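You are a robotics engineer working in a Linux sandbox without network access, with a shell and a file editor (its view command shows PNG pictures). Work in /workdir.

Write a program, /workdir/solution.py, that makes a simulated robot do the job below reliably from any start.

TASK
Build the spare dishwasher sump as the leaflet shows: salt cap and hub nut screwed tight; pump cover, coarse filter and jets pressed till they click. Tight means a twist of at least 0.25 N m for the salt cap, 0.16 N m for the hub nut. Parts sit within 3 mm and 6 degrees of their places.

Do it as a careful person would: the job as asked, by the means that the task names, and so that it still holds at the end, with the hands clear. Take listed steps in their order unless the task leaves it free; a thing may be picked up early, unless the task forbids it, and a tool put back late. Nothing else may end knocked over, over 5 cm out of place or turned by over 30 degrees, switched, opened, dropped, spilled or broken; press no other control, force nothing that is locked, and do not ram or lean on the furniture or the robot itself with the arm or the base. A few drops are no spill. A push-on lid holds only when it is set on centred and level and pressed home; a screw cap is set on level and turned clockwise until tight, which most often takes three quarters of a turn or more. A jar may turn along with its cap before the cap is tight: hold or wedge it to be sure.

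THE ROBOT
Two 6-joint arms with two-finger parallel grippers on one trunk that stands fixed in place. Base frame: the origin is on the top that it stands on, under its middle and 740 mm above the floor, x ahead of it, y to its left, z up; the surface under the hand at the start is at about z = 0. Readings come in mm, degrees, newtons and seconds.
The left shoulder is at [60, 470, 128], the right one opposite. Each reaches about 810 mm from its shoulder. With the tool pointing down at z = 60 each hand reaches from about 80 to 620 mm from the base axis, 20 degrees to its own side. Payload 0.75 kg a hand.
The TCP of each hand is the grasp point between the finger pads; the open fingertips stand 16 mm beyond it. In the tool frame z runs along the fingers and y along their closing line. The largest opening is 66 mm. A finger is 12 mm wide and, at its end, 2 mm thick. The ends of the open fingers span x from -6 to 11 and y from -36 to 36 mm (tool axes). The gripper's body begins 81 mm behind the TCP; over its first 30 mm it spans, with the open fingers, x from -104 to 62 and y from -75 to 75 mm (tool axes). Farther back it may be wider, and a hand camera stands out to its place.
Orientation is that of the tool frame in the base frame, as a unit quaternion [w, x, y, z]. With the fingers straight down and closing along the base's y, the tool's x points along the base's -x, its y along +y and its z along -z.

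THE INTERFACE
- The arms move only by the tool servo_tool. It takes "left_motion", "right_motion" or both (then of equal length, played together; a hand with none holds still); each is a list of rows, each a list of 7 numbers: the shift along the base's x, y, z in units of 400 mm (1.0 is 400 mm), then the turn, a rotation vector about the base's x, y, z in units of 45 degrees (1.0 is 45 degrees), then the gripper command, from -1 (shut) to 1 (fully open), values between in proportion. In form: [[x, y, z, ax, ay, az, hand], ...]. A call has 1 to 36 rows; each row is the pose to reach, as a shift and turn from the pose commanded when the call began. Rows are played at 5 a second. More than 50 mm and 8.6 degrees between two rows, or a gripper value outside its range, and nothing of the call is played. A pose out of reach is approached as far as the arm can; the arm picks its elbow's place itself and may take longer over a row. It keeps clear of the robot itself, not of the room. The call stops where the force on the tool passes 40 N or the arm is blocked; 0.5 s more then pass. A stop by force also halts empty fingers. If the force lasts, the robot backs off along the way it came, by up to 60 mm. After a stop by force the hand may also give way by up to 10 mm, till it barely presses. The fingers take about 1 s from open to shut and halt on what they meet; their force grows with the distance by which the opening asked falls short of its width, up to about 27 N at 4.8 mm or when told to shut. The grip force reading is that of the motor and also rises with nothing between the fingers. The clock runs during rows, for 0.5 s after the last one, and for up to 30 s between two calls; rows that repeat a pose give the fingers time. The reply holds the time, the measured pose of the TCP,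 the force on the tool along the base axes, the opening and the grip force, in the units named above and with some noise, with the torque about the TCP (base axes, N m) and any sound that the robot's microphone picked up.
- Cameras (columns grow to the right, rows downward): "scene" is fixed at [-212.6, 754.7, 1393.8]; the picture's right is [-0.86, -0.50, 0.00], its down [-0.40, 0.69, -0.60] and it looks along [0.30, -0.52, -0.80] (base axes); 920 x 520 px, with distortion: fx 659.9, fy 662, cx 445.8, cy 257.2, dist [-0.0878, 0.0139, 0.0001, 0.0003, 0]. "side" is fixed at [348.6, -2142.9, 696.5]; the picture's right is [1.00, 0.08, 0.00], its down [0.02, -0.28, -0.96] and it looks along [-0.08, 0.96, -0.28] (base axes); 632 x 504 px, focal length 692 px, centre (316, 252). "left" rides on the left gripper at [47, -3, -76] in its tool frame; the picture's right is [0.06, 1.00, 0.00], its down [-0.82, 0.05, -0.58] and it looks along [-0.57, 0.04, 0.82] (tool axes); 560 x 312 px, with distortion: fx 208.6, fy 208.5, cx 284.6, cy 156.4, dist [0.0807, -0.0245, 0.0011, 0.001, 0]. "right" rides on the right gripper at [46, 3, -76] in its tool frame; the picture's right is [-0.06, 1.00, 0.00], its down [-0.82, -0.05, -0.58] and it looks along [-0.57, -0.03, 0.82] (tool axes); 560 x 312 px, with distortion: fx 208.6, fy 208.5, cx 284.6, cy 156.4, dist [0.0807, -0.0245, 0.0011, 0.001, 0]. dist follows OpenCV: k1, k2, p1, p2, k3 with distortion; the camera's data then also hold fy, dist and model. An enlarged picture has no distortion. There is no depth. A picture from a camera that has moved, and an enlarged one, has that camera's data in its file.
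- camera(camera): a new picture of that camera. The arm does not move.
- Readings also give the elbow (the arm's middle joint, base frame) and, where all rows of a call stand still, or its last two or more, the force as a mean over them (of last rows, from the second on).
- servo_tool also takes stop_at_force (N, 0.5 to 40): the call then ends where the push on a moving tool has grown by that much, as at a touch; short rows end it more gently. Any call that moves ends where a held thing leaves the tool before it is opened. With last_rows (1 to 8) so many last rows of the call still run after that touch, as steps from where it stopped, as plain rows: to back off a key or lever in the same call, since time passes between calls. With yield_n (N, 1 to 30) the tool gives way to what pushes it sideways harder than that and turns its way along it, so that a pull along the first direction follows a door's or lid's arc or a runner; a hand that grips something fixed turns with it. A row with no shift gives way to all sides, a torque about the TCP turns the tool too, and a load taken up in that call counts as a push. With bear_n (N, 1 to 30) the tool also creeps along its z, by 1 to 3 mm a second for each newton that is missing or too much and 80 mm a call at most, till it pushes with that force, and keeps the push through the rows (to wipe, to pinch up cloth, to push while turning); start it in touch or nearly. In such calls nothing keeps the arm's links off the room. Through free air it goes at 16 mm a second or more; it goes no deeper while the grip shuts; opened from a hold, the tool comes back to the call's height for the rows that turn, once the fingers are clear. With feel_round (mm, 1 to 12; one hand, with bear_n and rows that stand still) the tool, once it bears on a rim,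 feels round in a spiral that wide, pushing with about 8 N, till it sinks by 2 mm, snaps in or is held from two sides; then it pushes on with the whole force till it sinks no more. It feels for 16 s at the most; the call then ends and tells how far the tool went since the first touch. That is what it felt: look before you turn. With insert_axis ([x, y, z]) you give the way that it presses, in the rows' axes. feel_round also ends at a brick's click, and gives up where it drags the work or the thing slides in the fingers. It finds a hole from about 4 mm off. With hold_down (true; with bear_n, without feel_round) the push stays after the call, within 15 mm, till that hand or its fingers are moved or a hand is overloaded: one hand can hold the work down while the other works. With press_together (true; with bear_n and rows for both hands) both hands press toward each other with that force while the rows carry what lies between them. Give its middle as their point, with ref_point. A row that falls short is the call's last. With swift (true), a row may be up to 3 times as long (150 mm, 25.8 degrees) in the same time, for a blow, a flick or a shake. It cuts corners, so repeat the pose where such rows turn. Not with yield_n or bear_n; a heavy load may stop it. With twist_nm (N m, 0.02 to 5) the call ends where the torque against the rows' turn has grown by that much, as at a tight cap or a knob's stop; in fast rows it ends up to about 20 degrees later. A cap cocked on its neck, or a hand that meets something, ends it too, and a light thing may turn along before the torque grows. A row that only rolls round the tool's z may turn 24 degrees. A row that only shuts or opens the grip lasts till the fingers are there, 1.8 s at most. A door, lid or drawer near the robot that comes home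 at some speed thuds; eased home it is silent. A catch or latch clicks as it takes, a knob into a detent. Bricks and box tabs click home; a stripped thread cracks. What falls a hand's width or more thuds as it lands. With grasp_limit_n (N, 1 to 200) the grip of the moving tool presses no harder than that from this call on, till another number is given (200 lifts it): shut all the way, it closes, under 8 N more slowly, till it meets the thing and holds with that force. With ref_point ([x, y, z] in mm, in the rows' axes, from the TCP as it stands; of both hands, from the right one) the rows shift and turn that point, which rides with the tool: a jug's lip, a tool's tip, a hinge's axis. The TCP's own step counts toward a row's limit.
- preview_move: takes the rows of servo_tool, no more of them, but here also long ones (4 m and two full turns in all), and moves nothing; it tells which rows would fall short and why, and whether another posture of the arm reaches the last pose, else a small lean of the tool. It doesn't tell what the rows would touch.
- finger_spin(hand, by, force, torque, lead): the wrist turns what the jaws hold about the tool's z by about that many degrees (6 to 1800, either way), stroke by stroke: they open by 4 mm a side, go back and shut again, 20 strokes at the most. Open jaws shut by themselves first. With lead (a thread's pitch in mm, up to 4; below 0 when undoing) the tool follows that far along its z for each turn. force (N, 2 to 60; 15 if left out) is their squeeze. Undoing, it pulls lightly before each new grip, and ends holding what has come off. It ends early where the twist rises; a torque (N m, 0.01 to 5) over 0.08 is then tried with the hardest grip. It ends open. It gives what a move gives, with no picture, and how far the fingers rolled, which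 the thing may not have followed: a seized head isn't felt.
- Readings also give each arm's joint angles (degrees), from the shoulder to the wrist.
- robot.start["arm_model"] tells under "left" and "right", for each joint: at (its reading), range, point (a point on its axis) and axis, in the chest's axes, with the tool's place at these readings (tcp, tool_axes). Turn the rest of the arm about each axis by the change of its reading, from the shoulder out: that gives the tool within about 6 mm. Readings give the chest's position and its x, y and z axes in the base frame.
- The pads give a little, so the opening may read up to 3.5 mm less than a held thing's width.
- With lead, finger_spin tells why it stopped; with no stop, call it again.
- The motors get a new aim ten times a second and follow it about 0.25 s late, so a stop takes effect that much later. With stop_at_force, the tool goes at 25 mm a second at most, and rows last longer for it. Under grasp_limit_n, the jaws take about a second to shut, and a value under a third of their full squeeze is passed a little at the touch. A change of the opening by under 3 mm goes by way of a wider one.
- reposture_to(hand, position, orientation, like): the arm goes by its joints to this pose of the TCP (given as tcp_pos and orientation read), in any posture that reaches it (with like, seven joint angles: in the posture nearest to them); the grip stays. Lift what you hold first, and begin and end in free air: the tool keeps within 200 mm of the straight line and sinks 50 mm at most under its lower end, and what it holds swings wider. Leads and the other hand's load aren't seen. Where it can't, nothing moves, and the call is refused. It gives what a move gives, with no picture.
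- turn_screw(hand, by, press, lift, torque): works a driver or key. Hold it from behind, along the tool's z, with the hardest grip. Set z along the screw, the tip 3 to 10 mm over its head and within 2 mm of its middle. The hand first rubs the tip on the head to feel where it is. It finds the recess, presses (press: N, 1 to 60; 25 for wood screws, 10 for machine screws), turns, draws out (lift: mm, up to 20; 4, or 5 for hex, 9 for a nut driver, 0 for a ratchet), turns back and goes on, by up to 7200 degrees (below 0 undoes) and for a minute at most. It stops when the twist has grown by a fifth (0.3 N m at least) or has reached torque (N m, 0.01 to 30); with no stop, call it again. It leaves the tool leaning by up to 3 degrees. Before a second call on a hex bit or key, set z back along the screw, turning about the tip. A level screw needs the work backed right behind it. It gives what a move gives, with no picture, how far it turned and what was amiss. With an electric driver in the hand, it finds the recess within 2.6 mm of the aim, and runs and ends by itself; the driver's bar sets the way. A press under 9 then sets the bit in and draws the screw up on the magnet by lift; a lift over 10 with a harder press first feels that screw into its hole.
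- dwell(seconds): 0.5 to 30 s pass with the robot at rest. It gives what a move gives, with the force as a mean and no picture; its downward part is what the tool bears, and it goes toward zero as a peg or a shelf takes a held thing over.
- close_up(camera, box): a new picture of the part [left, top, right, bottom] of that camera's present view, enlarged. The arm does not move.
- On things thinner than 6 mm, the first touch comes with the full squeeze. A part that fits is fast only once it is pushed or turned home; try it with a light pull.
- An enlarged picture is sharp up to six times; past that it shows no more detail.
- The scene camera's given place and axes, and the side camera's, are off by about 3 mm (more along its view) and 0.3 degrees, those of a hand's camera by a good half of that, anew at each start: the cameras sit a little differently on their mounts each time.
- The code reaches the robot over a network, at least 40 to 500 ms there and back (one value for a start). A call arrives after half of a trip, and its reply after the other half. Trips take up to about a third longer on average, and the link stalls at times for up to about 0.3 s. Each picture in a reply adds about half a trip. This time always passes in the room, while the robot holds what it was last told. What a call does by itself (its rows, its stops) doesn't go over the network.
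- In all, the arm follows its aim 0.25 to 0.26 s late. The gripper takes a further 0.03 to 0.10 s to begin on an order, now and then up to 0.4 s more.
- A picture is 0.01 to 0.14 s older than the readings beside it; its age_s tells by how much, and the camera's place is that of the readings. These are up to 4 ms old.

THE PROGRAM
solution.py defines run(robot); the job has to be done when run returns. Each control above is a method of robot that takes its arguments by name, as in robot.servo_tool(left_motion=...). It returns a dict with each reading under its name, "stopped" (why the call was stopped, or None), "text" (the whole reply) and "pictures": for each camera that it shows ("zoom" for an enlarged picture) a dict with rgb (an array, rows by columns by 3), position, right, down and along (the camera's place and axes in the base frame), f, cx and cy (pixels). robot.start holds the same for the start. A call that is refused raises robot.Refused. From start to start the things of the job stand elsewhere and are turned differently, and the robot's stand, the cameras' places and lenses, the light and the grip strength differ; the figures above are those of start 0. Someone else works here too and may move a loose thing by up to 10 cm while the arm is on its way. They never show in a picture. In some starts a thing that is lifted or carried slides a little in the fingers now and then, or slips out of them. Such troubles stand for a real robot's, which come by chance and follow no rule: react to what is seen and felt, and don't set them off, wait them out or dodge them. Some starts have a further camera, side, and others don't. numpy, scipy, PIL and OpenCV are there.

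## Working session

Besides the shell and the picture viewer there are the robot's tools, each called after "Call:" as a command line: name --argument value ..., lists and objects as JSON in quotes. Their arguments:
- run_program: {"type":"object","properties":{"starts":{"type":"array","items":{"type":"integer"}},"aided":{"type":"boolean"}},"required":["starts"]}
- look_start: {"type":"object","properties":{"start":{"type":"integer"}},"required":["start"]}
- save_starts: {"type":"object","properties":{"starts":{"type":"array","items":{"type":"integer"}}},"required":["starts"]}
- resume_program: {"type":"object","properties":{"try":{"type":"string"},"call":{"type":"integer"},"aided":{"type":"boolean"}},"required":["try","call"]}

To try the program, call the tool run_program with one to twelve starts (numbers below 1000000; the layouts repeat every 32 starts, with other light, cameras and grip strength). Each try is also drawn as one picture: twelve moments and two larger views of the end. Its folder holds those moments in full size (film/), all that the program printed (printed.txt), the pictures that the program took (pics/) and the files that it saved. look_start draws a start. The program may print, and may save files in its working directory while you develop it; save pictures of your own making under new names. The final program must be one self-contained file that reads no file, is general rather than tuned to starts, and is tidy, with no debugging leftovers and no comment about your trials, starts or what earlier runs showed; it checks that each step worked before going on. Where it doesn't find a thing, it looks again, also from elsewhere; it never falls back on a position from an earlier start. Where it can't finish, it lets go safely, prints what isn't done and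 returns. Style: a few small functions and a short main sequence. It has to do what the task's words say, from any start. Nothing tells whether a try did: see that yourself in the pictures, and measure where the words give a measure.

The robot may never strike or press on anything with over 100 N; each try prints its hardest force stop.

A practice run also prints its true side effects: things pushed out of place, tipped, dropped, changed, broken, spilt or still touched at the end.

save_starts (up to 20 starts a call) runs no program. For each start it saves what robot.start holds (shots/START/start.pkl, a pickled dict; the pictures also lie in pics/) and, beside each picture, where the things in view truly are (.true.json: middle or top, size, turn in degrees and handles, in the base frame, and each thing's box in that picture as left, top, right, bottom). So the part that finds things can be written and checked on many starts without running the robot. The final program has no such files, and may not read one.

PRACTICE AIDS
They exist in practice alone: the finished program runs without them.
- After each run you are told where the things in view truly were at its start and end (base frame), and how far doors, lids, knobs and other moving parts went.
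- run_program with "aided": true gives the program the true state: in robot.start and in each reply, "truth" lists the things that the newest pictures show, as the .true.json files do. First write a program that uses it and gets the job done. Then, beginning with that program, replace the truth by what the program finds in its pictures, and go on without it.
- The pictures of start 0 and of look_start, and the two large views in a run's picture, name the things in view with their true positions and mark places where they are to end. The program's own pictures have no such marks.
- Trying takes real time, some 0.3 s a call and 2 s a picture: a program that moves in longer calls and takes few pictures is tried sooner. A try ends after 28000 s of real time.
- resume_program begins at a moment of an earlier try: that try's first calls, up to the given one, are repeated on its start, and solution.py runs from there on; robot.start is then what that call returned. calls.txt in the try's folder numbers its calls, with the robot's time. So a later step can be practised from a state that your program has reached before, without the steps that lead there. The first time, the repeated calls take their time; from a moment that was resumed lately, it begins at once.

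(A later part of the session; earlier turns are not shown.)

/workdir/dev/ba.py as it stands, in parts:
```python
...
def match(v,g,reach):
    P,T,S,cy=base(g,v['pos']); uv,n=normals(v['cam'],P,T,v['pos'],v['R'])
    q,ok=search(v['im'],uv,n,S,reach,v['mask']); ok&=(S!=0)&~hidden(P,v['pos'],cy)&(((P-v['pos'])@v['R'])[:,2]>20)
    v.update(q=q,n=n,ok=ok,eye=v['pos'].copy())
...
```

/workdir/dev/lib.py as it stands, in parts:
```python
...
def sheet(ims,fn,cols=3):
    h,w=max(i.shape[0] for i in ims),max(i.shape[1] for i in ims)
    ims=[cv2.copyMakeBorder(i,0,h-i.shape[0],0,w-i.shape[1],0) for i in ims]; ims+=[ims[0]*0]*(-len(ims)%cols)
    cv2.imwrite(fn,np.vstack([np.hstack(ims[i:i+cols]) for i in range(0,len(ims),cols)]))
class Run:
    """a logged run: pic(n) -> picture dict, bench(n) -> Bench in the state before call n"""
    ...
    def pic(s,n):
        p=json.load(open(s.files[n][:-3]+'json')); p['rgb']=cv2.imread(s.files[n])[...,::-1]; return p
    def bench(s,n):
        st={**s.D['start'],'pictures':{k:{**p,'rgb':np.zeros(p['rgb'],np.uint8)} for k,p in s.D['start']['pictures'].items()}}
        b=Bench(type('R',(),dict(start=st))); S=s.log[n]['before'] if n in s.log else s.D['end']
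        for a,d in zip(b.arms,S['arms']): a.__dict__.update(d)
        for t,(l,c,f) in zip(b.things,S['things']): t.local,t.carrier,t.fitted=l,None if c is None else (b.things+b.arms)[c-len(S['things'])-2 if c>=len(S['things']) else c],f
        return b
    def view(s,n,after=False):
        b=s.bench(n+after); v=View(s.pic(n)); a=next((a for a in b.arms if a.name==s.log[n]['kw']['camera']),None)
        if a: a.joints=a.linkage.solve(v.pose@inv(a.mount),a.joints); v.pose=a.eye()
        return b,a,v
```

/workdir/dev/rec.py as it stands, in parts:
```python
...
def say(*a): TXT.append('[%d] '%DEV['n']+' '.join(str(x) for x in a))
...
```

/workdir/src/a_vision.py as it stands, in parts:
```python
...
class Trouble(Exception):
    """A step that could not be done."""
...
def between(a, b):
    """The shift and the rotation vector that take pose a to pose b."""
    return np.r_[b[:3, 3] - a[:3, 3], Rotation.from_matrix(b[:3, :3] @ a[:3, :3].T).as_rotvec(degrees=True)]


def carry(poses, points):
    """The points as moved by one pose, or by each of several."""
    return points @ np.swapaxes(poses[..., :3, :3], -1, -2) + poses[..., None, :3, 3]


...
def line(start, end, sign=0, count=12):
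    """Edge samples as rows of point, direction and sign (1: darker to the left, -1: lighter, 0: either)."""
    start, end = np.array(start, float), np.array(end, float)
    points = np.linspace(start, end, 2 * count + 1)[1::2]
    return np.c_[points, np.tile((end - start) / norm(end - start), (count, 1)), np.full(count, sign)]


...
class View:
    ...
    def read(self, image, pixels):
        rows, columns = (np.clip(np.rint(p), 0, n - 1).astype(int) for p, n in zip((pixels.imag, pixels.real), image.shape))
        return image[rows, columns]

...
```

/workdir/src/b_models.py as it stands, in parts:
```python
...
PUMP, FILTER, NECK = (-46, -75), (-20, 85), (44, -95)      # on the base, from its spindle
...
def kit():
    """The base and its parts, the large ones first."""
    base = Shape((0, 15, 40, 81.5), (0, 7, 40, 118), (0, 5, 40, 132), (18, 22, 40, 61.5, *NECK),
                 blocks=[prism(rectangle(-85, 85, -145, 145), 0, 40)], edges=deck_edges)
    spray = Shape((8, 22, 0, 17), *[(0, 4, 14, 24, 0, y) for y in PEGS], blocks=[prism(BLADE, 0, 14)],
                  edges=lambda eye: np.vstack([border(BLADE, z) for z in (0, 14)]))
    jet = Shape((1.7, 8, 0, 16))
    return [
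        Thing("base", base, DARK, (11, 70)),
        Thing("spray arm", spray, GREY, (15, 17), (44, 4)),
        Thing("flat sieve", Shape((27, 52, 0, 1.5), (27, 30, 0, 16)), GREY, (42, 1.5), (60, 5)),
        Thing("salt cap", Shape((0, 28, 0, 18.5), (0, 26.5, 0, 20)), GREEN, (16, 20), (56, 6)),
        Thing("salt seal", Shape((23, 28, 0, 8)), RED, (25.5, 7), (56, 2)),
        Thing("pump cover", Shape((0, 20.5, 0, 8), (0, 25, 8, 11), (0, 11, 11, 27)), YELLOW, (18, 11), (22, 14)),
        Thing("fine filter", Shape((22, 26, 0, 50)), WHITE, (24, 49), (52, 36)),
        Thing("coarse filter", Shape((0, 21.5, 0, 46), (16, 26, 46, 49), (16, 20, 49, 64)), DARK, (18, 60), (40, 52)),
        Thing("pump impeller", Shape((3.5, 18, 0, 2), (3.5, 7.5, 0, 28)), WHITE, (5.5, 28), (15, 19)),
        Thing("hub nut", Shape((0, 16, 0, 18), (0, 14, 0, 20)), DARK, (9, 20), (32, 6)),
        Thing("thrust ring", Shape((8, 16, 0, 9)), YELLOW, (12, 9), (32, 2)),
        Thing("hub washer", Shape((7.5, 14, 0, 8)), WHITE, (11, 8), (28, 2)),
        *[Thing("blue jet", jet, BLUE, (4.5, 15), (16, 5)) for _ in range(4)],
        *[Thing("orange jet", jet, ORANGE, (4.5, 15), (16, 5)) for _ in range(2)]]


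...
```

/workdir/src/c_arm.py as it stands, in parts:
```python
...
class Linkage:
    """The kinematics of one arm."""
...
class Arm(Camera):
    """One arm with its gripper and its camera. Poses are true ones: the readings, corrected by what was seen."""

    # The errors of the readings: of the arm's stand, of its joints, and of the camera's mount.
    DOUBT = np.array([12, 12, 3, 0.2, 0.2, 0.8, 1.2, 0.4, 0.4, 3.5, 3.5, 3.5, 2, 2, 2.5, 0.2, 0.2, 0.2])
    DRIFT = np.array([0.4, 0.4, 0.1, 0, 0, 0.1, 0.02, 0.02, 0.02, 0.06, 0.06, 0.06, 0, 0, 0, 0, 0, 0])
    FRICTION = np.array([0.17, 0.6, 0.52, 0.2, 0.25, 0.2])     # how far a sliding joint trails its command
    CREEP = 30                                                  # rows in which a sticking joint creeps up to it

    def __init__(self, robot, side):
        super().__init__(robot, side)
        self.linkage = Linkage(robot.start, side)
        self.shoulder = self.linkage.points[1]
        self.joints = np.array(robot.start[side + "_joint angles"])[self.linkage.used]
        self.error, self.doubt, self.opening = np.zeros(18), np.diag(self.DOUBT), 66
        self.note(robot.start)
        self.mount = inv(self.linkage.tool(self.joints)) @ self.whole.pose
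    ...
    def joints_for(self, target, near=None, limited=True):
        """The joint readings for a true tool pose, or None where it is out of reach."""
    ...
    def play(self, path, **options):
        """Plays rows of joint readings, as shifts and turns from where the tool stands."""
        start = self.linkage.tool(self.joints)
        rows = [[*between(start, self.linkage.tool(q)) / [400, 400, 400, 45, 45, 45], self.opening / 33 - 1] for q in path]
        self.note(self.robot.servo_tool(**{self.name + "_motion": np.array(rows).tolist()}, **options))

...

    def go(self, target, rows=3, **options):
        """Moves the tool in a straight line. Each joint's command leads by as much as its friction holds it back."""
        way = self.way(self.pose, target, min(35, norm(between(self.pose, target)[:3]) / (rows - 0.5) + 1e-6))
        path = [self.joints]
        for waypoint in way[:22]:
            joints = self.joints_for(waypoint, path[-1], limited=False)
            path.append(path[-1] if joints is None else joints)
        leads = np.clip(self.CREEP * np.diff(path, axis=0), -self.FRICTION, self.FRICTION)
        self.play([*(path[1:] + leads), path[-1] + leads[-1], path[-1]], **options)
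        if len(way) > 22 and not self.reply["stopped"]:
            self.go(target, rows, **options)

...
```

View /workdir/tmp/a.png

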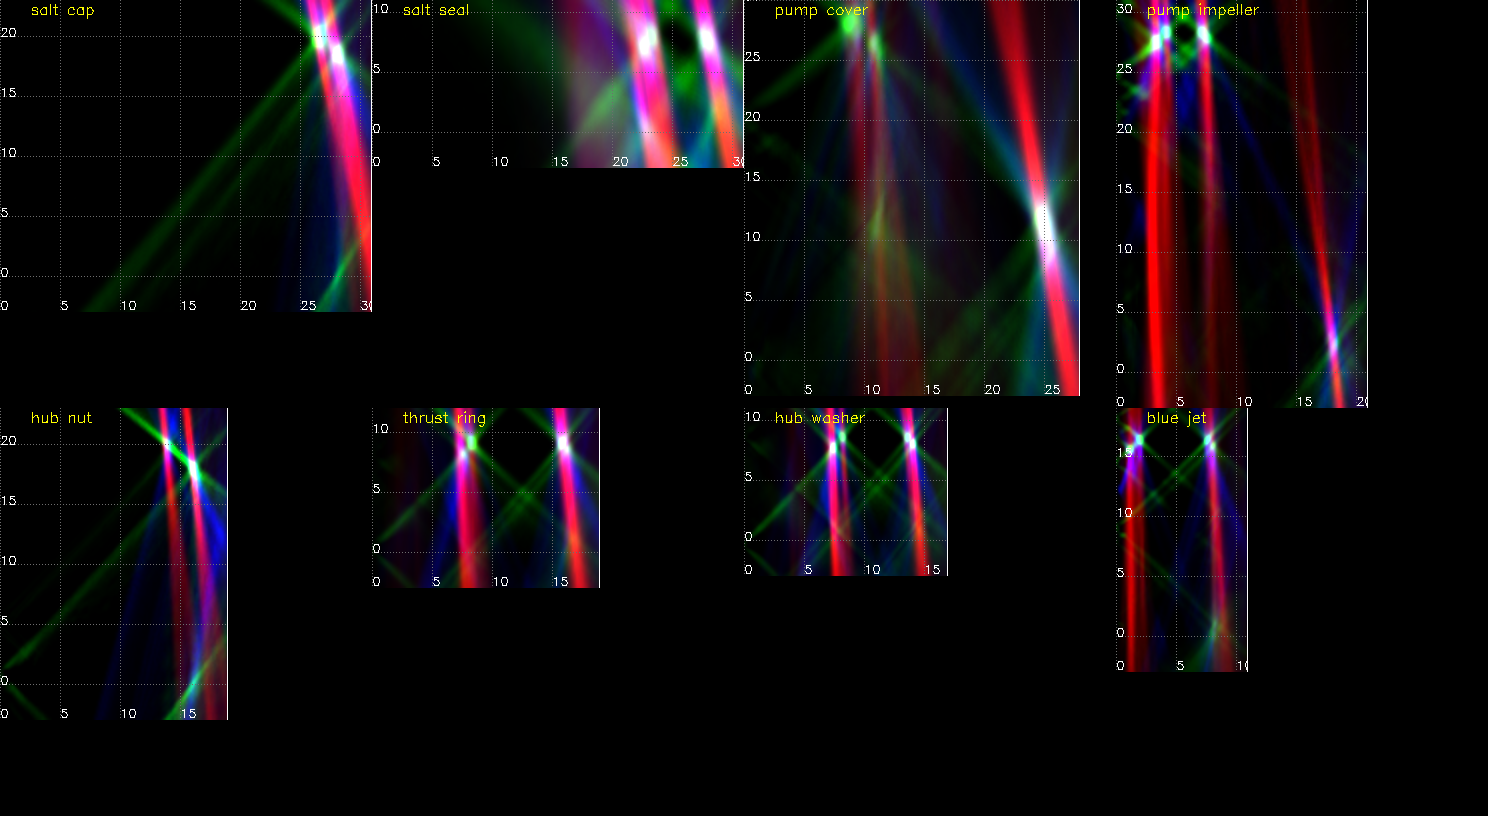

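View /workdir/tmp/b.png

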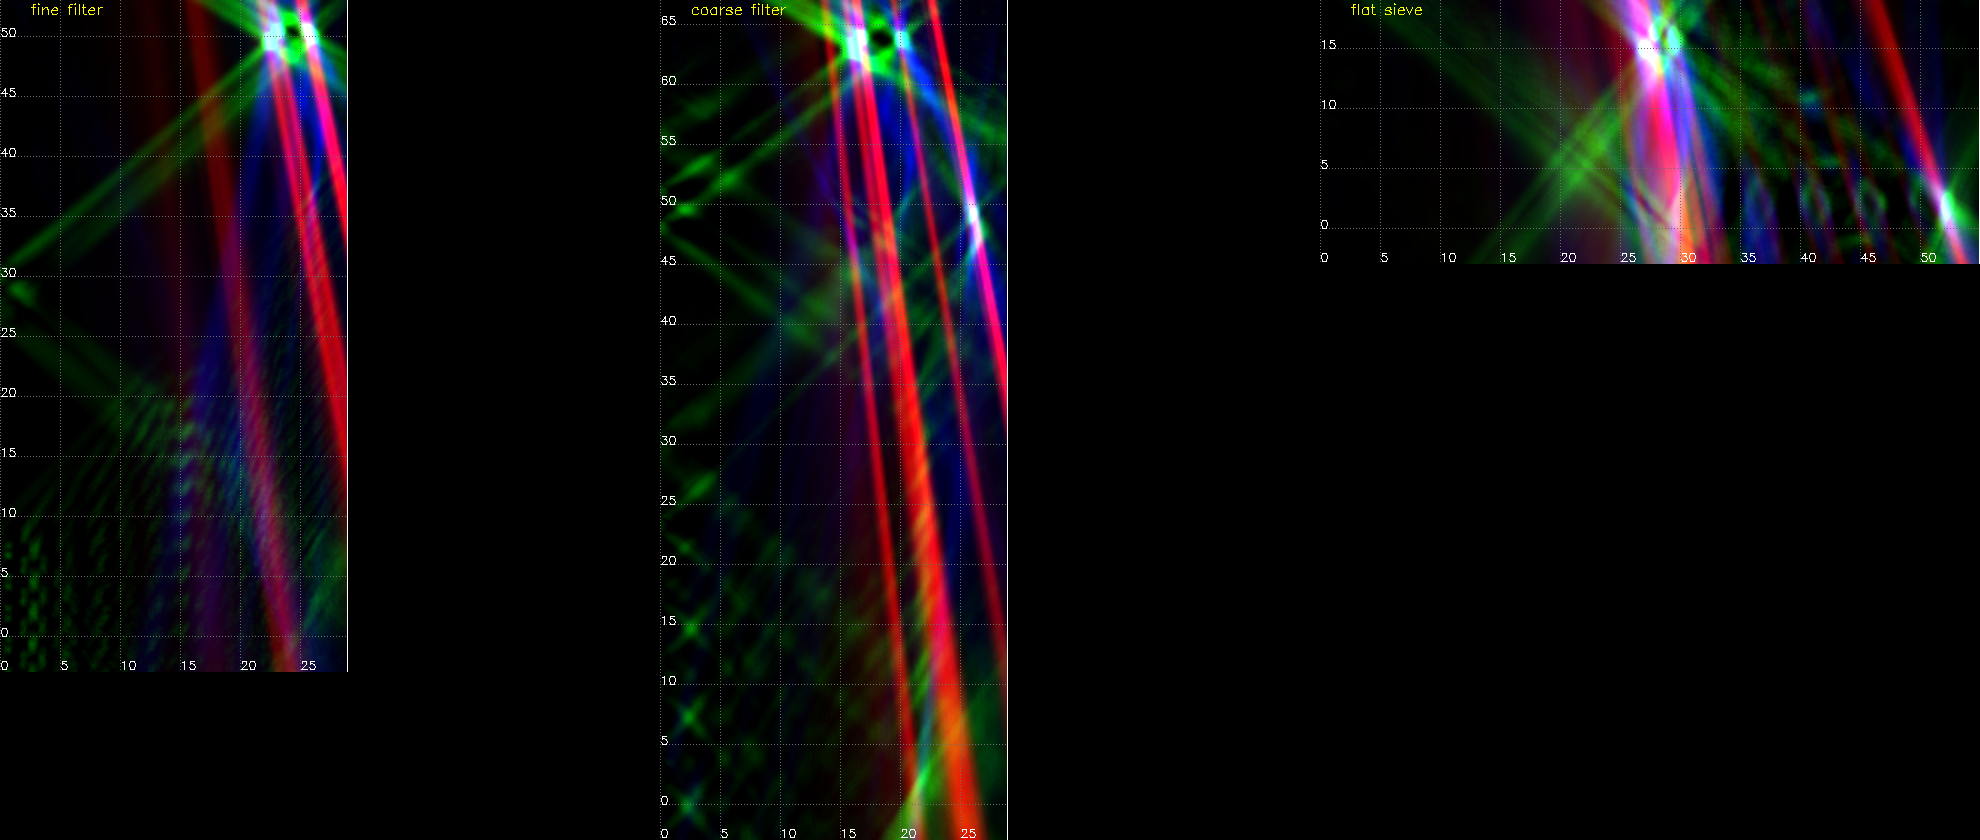

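```bash
cd /workdir
python - <<'E'
import re
p='/workdir/src/c_arm.py'; s=open(p).read()
s=s.replace('''    FRICTION = np.array([0.17, 0.6, 0.52, 0.2, 0.25, 0.2])     # how far a sliding joint trails its command
    CREEP = 30                                                  # rows in which a sticking joint creeps up to it
''','')
i=s.index('    def go(self')
s=s[:i]+'''    def go(self, target, step=35, **options):
        """Moves the tool in a straight line."""
        way, path = self.way(self.pose, target, step), [self.joints]
        for waypoint in way[:22]:
            joints = self.joints_for(waypoint, path[-1], limited=False)
            path.append(path[-1] if joints is None else joints)
        self.play(path[1:] + path[-1:], **options)
        if "out of reach" in self.reply["text"]:
            raise Trouble(f"the {self.name} hand does not get to {target[:3, 3].round()}")
        if len(way) > 22 and not self.reply["stopped"]:
            self.go(target, step, **options)

    def settle(self, target, within=0.5):
        """Goes to the target and corrects until the tool is there."""
        for _ in range(10):
            if norm(between(self.pose, target) * [1, 1, 0.25, 0.5, 0.5, 0.3]) < within:
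                break
            self.go(target, 12)

    def grip(self, opening, **options):
        self.opening = float(np.clip(opening, 0, 66))
        self.play([self.joints] * 2, **options)
'''
open(p,'w').write(s)
p='/workdir/src/b_models.py'; s=open(p).read()
s=s.replace("(0, 15, 40, 81.5), (0, 7, 40, 118), (0, 5, 40, 132), (18, 22, 40, 61.5, *NECK)","(0, 15, 40, 81.5), (0, 7, 40, 118.5), (0, 5, 40, 132), (18, 22.3, 40, 61.5, *NECK)")
open(p,'w').write(s)
E
python - <<'E'
import sys; sys.path.insert(0,'/workdir/dev')
from lib import *
S=pickle.load(open('shots/12/start.pkl','rb')); L=Linkage(S,'right'); print(L.limits); print(carry(inv(L.rest),L.points[-1:]), L.rest[:3,:3].T@L.axes[-1]); print(S['text'][-700:])
R=Run('012_start12'); import re
ims=[]
for l in open(R.dir+'/say.txt'):
    m=re.match(r'\[(\d+)\] PART (pump impeller|spray arm|coarse filter|pump cover|flat sieve) \[',l)
    if m: ims.append(R.pic(int(m[1]))['rgb'][...,::-1])
ims.append(cv2.resize(S['pictures']['side']['rgb'][120:340,60:460,::-1],(560,312)))
sheet(ims,'tmp/a.png',3)
E
```

```text
[[-175.  175.]
 [-104.   70.]
 [   2.  178.]
 [-175.  175.]
 [-105.  126.]
 [-175.  175.]]
[[ -0.03   0.1  -95.01]] [ 0. -0.  1.]
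clock: 0.0
left_tcp_pos: [395.9, 470.5, 251.6]
left_orientation: [-0.007, 0.0, 1.0, -0.001]
left_force: [0.3, 0.4, 0.3]
left_torque: [-0.03, 0.05, 0.0]
left_finger_gap: 66.1
left_gripper_force: 0.0
left_joint angles: [-0.1, -3.8, 0.0, 89.9, 0.1, 94.7, -0.2]
left_elbow: [103.1, 470.4, 428.4]
right_tcp_pos: [333.9, -481.3, 257.5]
right_orientation: [-0.007, 0.0, 1.0, 0.001]
right_force: [-0.4, 0.2, 0.7]
right_torque: [0.0, -0.04, 0.02]
right_finger_gap: 65.7
right_gripper_force: 0.0
right_joint angles: [-2.4, -15.4, 0.0, 100.8, 0.0, 95.4, -2.4]
right_elbow: [39.9, -468.8, 435.6]
chest position: [-0.1, -0.2, 128.0]
chest axes: [[1.0, 0.0004, 0.0], [-0.0004, 1.0, 0.0], [0.0, 0.0, 1.0]]
```

View /workdir/tmp/a.png

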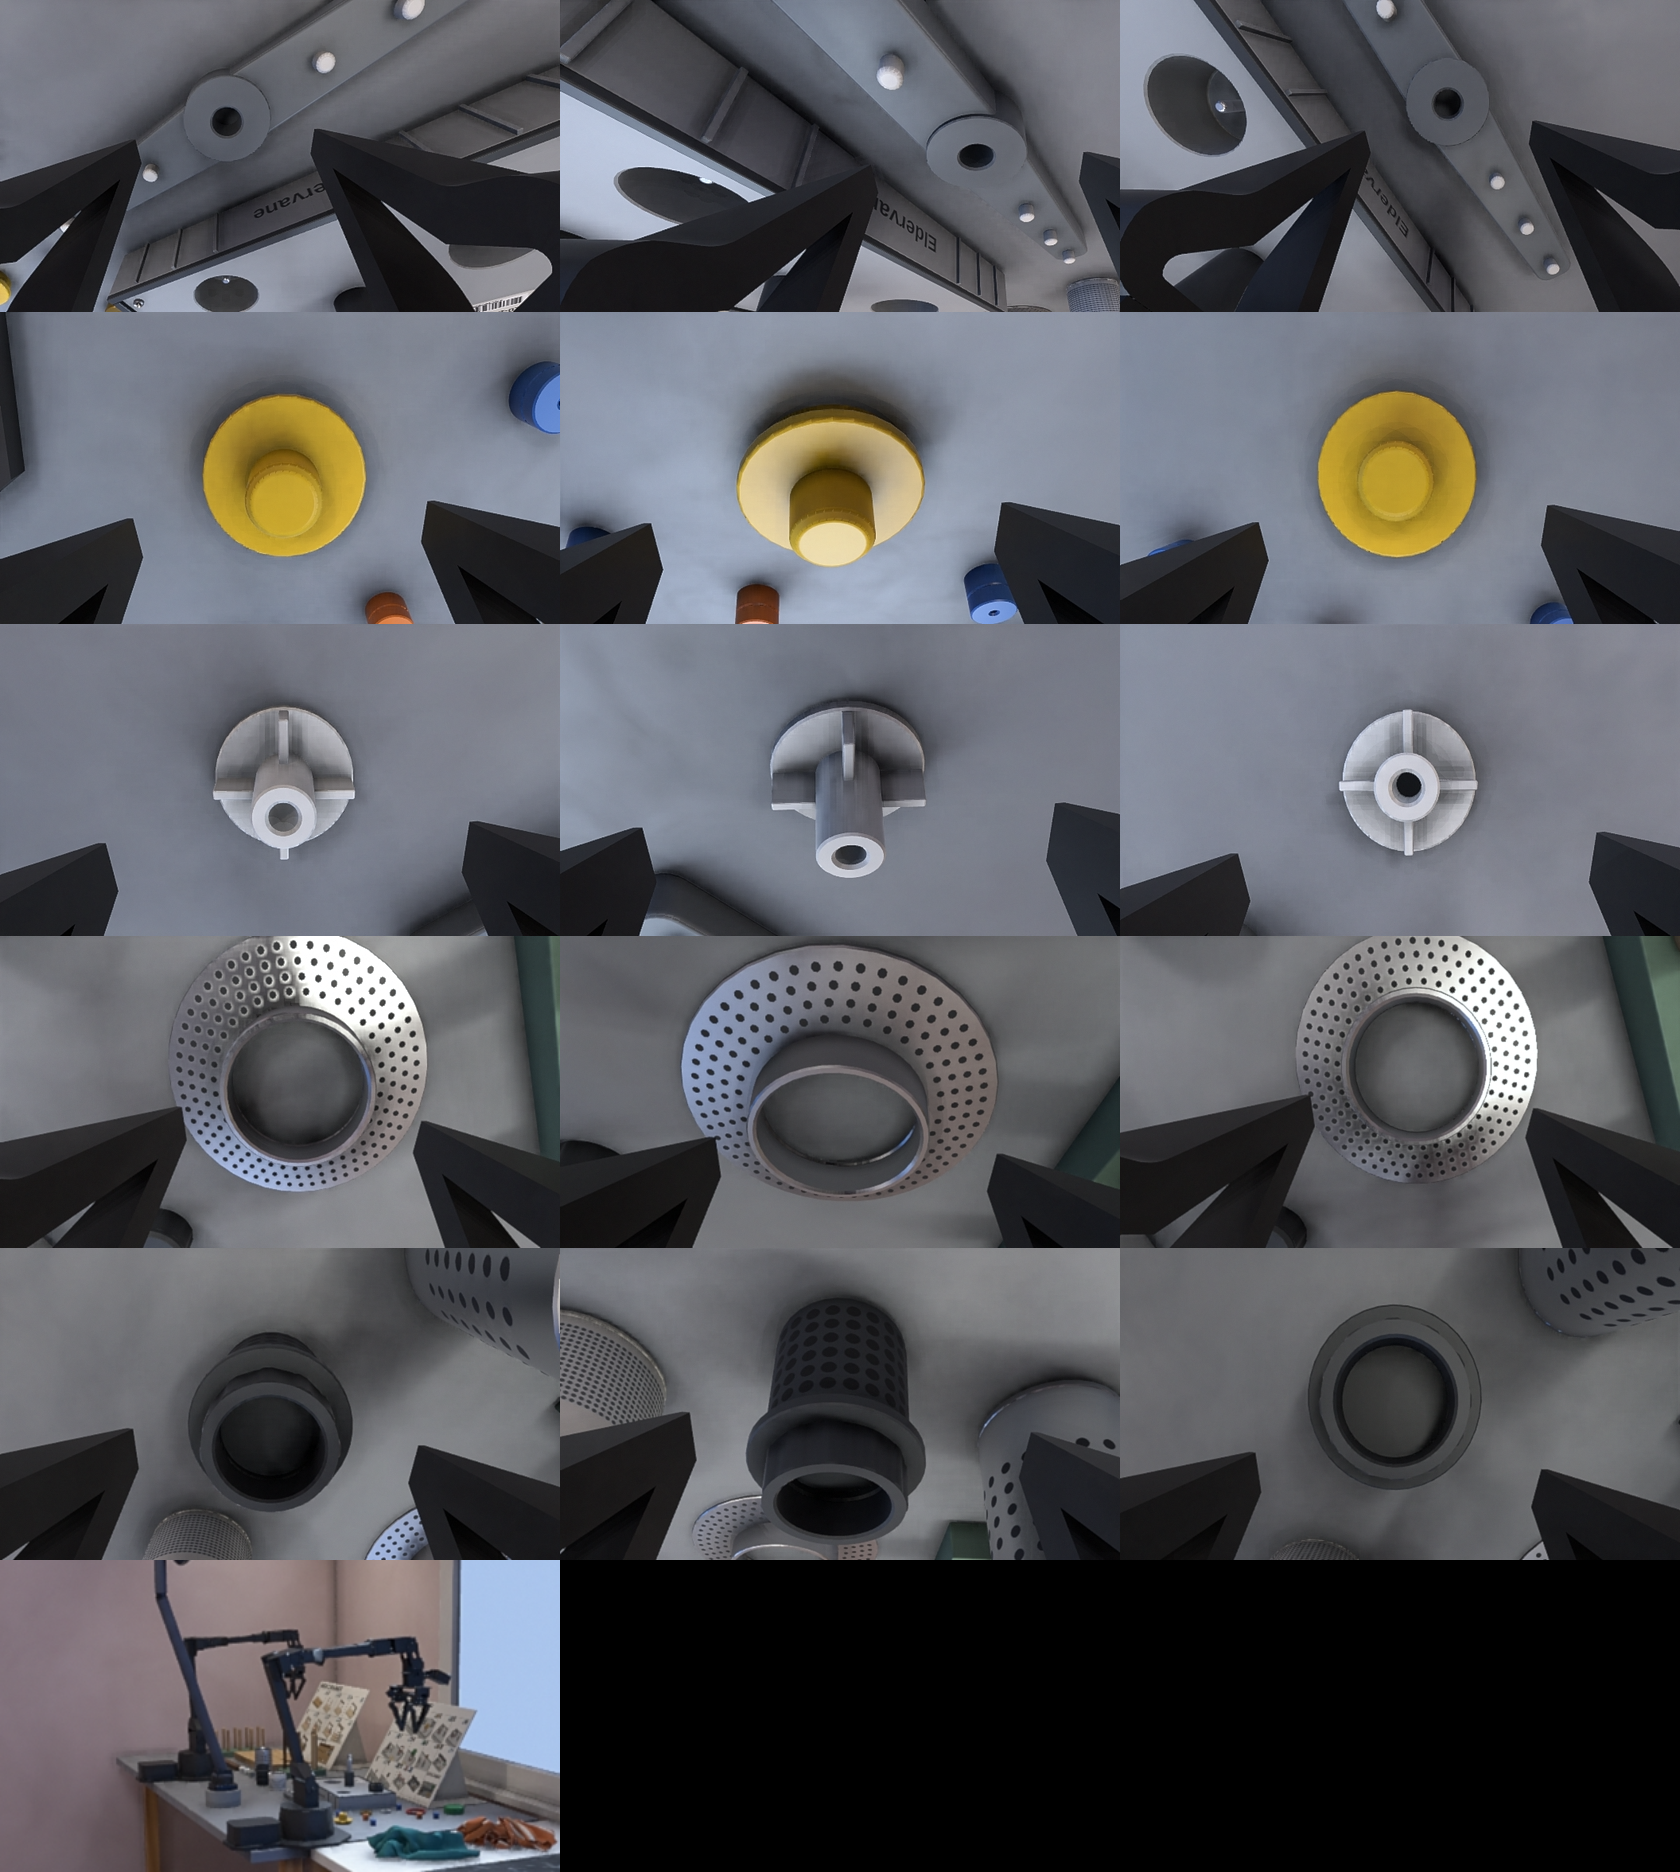

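```bash
cd /workdir && python - <<'E'
import sys; sys.path.insert(0,'/workdir/dev')
from lib import *
ims=[]
for s in (12,3,24,27):
    S=pickle.load(open(f'shots/{s}/start.pkl','rb')); ims.append(S['pictures']['scene']['rgb'][...,::-1])
sheet(ims,'tmp/a.png',2)
import collections
D=collections.defaultdict(list)
for s in range(32):
    for c in('left','scene','side','right'):
        try: T=json.load(open(f'shots/{s}/pics/000_{c}.true.json'))['things']
        except Exception: continue
        for t in T: D[t['name']].append(t['centre']+t['size'])
for k,v in D.items(): v=np.array(v); print(k,len(v),v.min(0),v.max(0))
E
```

```text
sump base 128 [329. -97.  66. 290. 172. 132.] [386. -80.  66. 290. 172. 132.]
pump impeller 128 [  90. -339.   14.   36.   36.   28.] [ 260. -148.   14.   36.   36.   28.]
fine filter 128 [126.  58.  25.  52.  52.  50.] [278. 170.  25.  52.  52.  50.]
flat sieve 128 [329. 131.   8. 104. 104.  16.] [409. 209.   8. 104. 104.  16.]
salt seal 128 [ 425. -331.    4.   56.   56.    8.] [ 448. -274.    4.   56.   56.    8.]
thrust ring 128 [ 275. -300.    5.   32.   32.    9.] [ 319. -267.    5.   32.   32.    9.]
spray arm 128 [ 158. -134.   12.  270.   44.   24.] [247. -67.  12. 270.  44.  24.]
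hub washer 128 [ 327. -301.    4.   28.   28.    8.] [ 454. -184.    4.   28.   28.    8.]
pump cover 128 [  86. -371.   14.   50.   50.   27.] [ 209. -232.   14.   50.   50.   27.]
coarse filter 128 [91. 85. 32. 52. 52. 64.] [281. 236.  32.  52.  52.  64.]
salt cap 128 [ 442. -418.   10.   56.   56.   20.] [ 563. -349.   10.   56.   56.   20.]
hub nut 128 [360.  82.  10.  32.  32.  20.] [460. 157.  10.  32.  32.  20.]
blue jet 512 [ 151. -443.    8.   16.   16.   16.] [ 458. -231.    8.   16.   16.   16.]
```

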